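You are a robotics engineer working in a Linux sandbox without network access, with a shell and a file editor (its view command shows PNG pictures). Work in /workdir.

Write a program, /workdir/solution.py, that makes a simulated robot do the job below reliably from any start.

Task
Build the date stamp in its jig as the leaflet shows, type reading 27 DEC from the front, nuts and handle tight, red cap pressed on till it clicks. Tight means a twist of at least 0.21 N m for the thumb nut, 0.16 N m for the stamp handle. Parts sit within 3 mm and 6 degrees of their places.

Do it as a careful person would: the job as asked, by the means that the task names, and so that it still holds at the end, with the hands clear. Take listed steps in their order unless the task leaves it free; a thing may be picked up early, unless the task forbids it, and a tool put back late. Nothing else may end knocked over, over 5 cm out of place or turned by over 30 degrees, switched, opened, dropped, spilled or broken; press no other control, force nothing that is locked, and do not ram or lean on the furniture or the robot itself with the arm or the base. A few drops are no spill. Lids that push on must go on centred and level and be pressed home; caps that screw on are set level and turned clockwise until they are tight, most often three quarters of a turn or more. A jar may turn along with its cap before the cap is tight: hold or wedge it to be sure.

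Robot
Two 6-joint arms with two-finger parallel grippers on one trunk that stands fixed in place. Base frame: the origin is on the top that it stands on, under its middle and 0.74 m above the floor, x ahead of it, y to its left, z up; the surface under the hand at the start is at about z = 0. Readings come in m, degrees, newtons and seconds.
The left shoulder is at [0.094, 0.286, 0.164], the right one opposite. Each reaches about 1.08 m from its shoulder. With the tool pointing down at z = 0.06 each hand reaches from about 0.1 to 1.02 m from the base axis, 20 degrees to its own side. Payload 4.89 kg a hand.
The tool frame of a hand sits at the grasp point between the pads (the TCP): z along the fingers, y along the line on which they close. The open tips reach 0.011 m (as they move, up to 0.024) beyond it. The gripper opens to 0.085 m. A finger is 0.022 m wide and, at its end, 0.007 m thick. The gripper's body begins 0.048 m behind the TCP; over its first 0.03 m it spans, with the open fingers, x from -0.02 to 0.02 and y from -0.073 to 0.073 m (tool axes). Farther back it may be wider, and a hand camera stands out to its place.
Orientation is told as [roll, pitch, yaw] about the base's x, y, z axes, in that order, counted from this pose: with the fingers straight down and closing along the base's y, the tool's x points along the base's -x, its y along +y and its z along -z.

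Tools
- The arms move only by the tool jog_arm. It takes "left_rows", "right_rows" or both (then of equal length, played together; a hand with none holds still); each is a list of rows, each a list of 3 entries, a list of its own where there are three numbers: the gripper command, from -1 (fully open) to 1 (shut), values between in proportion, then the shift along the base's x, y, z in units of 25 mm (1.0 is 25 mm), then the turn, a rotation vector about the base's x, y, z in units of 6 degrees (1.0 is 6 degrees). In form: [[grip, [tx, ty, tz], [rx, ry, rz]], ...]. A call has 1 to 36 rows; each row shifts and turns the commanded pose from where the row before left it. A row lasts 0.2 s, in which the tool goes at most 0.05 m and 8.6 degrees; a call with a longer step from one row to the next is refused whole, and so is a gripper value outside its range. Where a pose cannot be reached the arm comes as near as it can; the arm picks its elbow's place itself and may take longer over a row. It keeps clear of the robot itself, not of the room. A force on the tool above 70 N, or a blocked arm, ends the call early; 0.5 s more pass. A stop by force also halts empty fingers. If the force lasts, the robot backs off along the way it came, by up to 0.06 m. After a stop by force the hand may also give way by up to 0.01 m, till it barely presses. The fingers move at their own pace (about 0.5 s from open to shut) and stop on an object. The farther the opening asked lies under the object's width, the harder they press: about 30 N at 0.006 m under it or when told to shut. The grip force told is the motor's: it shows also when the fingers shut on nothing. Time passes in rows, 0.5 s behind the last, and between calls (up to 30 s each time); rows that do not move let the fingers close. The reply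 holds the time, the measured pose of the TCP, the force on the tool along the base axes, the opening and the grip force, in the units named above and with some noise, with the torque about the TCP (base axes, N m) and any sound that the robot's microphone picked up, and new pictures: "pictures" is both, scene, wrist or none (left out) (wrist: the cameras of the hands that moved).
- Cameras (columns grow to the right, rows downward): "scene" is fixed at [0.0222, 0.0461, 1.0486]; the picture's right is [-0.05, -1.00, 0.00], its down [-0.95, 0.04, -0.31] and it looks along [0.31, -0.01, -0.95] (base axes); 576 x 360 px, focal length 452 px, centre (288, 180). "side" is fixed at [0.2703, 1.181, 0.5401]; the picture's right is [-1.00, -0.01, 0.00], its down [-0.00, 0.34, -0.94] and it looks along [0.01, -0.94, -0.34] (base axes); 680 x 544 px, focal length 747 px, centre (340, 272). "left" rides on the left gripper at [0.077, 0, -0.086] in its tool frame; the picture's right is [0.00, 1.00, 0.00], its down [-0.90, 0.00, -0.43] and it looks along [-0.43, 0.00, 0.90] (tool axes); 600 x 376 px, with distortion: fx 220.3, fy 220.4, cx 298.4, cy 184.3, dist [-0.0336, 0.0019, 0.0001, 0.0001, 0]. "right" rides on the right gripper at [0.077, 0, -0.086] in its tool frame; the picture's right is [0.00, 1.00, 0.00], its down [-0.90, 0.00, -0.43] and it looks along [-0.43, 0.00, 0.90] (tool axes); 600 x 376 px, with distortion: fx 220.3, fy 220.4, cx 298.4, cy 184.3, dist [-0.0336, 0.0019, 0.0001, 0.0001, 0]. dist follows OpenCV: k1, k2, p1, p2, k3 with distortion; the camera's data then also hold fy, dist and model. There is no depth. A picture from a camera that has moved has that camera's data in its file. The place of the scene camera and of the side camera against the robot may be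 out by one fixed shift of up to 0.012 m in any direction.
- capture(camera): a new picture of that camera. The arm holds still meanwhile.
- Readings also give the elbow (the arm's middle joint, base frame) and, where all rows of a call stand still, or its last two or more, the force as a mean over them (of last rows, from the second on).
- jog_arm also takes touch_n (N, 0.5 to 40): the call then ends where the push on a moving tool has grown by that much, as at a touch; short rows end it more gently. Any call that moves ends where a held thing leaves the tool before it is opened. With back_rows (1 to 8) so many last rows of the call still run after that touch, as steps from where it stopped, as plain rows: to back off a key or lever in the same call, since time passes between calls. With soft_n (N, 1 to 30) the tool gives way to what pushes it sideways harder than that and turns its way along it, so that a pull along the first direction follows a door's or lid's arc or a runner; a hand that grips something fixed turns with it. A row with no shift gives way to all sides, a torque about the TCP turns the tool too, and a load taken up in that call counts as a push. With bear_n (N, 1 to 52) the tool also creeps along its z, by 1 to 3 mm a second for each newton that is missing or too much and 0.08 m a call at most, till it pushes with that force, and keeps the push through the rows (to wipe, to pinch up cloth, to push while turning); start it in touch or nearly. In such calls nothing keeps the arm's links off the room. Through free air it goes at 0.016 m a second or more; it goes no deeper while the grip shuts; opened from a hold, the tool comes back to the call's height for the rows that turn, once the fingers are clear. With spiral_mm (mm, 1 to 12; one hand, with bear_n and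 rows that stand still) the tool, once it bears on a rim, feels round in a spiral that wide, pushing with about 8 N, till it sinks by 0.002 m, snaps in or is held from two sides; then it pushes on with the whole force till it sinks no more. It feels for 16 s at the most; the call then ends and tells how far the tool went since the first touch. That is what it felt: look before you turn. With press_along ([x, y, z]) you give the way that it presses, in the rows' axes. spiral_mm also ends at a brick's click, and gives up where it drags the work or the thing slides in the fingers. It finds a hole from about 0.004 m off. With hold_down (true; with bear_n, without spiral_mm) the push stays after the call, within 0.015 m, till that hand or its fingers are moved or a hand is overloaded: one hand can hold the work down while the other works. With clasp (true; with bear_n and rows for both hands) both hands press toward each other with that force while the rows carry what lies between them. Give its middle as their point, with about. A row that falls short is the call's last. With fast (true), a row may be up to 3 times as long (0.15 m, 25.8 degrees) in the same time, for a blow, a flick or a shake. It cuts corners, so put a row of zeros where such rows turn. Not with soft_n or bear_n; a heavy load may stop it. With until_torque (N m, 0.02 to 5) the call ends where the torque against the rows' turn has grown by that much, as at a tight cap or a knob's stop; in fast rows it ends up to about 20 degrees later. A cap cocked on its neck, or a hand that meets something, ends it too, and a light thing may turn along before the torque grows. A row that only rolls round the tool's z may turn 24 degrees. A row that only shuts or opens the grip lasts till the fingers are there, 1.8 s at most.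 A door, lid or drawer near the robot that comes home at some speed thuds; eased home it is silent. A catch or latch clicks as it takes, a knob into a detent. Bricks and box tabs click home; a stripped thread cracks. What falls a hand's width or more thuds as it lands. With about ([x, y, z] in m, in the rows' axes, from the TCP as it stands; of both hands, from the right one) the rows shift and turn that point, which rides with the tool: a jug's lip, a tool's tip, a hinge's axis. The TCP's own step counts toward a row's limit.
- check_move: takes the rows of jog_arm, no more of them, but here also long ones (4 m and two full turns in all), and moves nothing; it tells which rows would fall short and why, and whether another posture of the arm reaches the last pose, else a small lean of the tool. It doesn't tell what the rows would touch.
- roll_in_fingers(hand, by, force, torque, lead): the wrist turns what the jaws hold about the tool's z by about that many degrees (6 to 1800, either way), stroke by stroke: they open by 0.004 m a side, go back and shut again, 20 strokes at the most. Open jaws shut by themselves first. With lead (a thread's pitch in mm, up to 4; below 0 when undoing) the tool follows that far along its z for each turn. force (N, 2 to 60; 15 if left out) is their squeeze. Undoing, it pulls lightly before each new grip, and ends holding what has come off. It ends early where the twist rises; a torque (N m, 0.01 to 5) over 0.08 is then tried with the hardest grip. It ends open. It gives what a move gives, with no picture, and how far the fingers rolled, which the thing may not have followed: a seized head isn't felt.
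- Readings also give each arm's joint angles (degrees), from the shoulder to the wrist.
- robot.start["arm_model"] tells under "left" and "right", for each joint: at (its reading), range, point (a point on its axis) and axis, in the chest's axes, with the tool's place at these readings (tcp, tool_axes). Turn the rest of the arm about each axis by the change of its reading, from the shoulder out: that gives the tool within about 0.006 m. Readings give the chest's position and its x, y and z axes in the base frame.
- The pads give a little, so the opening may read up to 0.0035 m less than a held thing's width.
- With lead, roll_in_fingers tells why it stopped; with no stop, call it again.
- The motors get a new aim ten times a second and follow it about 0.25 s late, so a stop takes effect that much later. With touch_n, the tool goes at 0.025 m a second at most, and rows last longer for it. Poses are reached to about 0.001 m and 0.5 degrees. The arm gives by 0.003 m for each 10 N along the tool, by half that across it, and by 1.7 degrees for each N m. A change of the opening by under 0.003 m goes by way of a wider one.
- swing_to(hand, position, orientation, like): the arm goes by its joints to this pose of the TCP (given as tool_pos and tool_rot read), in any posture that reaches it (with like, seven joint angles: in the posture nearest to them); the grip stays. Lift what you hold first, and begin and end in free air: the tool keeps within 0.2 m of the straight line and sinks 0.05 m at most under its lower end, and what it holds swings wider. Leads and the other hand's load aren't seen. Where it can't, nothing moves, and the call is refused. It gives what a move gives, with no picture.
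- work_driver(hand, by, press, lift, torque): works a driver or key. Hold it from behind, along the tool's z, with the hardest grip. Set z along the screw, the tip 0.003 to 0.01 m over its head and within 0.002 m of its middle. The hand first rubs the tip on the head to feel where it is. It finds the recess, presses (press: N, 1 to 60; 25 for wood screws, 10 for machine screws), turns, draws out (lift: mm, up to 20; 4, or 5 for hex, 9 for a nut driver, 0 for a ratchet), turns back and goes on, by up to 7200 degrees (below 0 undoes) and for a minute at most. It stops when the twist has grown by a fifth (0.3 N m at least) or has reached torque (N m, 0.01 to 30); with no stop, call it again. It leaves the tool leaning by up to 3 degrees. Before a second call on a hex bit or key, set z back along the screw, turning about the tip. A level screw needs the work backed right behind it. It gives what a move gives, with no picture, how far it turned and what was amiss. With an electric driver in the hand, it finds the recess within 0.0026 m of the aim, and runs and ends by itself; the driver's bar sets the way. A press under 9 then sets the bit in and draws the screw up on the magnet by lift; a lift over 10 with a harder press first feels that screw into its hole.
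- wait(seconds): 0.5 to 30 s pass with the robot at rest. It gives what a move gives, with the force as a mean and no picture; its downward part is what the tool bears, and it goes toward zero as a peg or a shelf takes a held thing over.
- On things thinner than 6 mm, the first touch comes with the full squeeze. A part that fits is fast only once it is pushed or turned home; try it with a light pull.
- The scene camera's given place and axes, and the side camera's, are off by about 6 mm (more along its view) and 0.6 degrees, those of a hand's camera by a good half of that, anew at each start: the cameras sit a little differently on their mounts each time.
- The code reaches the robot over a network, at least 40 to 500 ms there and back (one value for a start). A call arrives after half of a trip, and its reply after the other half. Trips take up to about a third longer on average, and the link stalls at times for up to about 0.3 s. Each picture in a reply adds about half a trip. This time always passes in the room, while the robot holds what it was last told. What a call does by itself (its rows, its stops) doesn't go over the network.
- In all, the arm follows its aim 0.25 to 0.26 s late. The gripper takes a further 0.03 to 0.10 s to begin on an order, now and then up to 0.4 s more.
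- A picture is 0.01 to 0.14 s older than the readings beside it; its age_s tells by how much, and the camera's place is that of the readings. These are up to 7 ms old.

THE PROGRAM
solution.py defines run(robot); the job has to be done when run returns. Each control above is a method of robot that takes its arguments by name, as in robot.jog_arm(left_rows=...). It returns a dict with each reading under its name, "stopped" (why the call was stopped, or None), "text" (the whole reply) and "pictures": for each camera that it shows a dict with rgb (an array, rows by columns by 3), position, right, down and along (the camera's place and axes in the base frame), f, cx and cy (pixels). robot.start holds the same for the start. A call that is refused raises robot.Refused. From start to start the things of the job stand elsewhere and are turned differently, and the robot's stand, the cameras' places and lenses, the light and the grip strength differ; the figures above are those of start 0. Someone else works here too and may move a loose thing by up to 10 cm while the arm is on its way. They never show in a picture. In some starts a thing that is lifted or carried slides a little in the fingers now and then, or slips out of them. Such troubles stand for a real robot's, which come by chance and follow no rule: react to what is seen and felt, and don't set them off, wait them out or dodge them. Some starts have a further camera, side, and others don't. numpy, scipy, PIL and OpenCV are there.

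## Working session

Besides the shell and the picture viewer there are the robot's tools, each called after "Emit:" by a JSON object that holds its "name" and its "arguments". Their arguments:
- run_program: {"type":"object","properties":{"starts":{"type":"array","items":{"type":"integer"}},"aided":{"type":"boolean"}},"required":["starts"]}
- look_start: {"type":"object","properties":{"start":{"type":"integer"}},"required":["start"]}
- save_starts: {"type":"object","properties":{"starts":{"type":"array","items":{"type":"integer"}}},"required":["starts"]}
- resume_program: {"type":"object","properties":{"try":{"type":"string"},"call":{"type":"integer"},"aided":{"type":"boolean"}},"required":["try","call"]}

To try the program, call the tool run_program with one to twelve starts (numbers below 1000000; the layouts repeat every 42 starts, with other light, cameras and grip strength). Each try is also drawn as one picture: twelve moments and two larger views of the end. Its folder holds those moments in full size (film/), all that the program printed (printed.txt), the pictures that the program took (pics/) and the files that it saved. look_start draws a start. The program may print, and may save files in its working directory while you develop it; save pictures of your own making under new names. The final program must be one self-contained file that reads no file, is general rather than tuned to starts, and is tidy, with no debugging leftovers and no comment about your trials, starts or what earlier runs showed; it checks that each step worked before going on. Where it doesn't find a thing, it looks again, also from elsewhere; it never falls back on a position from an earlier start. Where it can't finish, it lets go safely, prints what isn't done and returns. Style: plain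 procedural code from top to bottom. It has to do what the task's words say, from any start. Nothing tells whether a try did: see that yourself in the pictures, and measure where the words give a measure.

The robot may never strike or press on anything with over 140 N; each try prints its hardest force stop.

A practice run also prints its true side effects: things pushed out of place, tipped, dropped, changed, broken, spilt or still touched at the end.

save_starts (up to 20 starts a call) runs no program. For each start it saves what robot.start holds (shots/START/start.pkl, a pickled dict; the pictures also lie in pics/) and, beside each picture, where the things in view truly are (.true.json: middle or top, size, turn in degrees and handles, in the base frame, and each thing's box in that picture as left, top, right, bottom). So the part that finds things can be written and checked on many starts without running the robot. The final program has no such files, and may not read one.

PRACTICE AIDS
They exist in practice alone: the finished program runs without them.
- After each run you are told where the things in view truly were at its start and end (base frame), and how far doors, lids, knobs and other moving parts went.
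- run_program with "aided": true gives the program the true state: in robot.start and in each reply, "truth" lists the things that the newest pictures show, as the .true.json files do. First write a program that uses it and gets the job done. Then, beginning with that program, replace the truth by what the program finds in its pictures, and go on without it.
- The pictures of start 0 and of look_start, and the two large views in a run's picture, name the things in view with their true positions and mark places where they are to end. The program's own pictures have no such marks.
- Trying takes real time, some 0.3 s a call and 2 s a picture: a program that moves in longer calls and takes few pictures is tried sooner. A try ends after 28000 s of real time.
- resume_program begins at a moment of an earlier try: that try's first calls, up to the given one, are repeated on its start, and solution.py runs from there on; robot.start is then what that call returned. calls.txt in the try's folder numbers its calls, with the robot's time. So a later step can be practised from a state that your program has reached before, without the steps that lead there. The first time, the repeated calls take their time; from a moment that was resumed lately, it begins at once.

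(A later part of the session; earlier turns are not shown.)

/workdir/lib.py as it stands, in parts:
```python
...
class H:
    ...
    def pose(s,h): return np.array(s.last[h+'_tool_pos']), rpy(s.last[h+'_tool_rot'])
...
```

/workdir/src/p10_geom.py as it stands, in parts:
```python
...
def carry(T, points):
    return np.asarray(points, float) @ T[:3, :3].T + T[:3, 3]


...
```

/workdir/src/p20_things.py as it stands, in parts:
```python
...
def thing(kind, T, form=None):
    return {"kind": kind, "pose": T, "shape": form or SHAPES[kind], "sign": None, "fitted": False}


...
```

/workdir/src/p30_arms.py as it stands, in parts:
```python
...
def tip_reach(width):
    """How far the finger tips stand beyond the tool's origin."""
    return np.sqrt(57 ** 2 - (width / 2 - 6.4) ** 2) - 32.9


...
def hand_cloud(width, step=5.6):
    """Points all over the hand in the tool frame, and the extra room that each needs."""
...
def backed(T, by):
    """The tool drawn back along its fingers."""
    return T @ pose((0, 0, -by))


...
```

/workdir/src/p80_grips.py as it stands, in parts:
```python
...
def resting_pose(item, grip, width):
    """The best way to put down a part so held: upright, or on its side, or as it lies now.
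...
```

```bash
cd /workdir; sed -n '1,/^things = /p' nutcheck.py > nutcheck2.py; cat >> nutcheck2.py <<'E'
for kind, z, depth, width in (("nut", 10.3, 4.8, 27.6), ("cap", 6.5, 4, 31.4)):
    item = S.thing(kind, S.pose((400, -300, 15), (180, 0, 0)))
    print(kind)
    for lean in (125, 130, 135, 140, 145, -125, -130, -135, -140, -145):
        for slide in (0, 6, -6, 10, -10):
            for share in (1, .55, .1):
                tips = S.pose((0, 0, z)) @ S.pose(turn=(0, lean, 0)) @ S.DOWN @ S.pose((slide, 0, share * depth))
                g = S.backed(tips, S.tip_reach(width))
                cloud, extra = S.hand_cloud(round(width))
                low = (S.carry(item["pose"] @ g, cloud)[:, 2] - extra).min()
                stages, P = S.resting_pose(item, g, width)
                if low > 0.5 and stages == 2:
                    c2, e2 = S.hand_cloud(round(width + 10))
                    print("  ", lean, slide, share, "gap at pick", round(low, 1), "gap at put", round((S.carry(P @ g, c2)[:, 2] - e2).min(), 1))
E
timeout 60 python3 nutcheck2.py; grep -n '"nut": \[hold\|leans = ' src_0*/*.py src_old/*.py | cut -c1-220
```

```text
nut [ 257. -460.   10.] wall [ 309. -634.    0.]
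nut
   -125 10 0.1 gap at pick 3.6 gap at put 2.1
   -130 6 0.1 gap at pick 0.6 gap at put 3.2
cap
   135 -6 1 gap at pick 0.7 gap at put 1.5
   135 -6 0.55 gap at pick 2.0 gap at put 2.8
   135 -6 0.1 gap at pick 3.3 gap at put 4.0
   135 -10 0.1 gap at pick 6.1 gap at put 1.2
   140 0 0.1 gap at pick 1.1 gap at put 7.6
   140 -6 0.55 gap at pick 3.6 gap at put 1.9
   140 -6 0.1 gap at pick 5.0 gap at put 3.0
   145 0 0.1 gap at pick 1.8 gap at put 7.0
   145 -6 0.1 gap at pick 5.3 gap at put 2.1
   -125 6 1 gap at pick 2.1 gap at put 3.4
   -125 6 0.55 gap at pick 3.1 gap at put 4.9
   -125 6 0.1 gap at pick 4.2 gap at put 6.4
   -125 10 0.55 gap at pick 6.4 gap at put 2.6
   -125 10 0.1 gap at pick 7.4 gap at put 4.1
   -130 6 1 gap at pick 2.1 gap at put 2.4
   -130 6 0.55 gap at pick 3.2 gap at put 3.8
   -130 6 0.1 gap at pick 4.4 gap at put 5.2
   -130 10 0.55 gap at pick 6.3 gap at put 1.2
   -130 10 0.1 gap at pick 7.5 gap at put 2.6
   -135 6 0.1 gap at pick 4.7 gap at put 1.9
src_018/p80_grips.py:34:    leans = [0] + [way * lean for lean in (12, 24, 35, 45, 55, 70, 90, 110, 125, 135, 150, 180) for way in (1, -1)]
src_019/p80_grips.py:25:         "nut": [hold((0, 0, 10.3), 4.8, all_round(27.6))],
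src_019/p80_grips.py:47:    leans = [0] + [way * lean for lean in (12, 24, 35, 45, 55, 70, 90, 110, 125, 135, 150, 180) for way in (1, -1)]
src_023/p80_grips.py:25:         "nut": [hold((0, 0, 10.3), 4.8, all_round(27.6))],
src_023/p80_grips.py:46:    leans = [0] + [way * lean for lean in (12, 24, 35, 45, 55, 70, 90, 110, 125, 135, 150, 180) for way in (1, -1)]
src_029/p80_grips.py:25:         "nut": [hold((0, 0, 10.3), 4.8, all_round(27.6))],
src_029/p80_grips.py:46:    leans = [0] + [way * lean for lean in (12, 24, 35, 45, 55, 70, 90, 110, 125, 135, 150, 180) for way in (1, -1)]
src_037/p80_grips.py:27:         "nut": [hold((0, 0, 10.3), 4.8, all_round(27.6))],
src_037/p80_grips.py:48:    leans = [0] + [way * lean for lean in (12, 24, 35, 45, 55, 70, 90, 110, 125, 135, 150, 180) for way in (1, -1)]
src_044/p80_grips.py:27:         "nut": [hold((0, 0, 10.3), 4.8, all_round(27.6))],
src_044/p80_grips.py:48:    leans = [0] + [way * lean for lean in (12, 24, 35, 45, 55, 70, 90, 110, 125, 135, 150, 180) for way in (1, -1)]
src_047/p80_grips.py:27:         "nut": [hold((0, 0, 10.3), 4.8, all_round(27.6))],
src_047/p80_grips.py:48:    leans = [0] + [way * lean for lean in (12, 24, 35, 45, 55, 70, 90, 110, 125, 135, 150, 180) for way in (1, -1)]
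```

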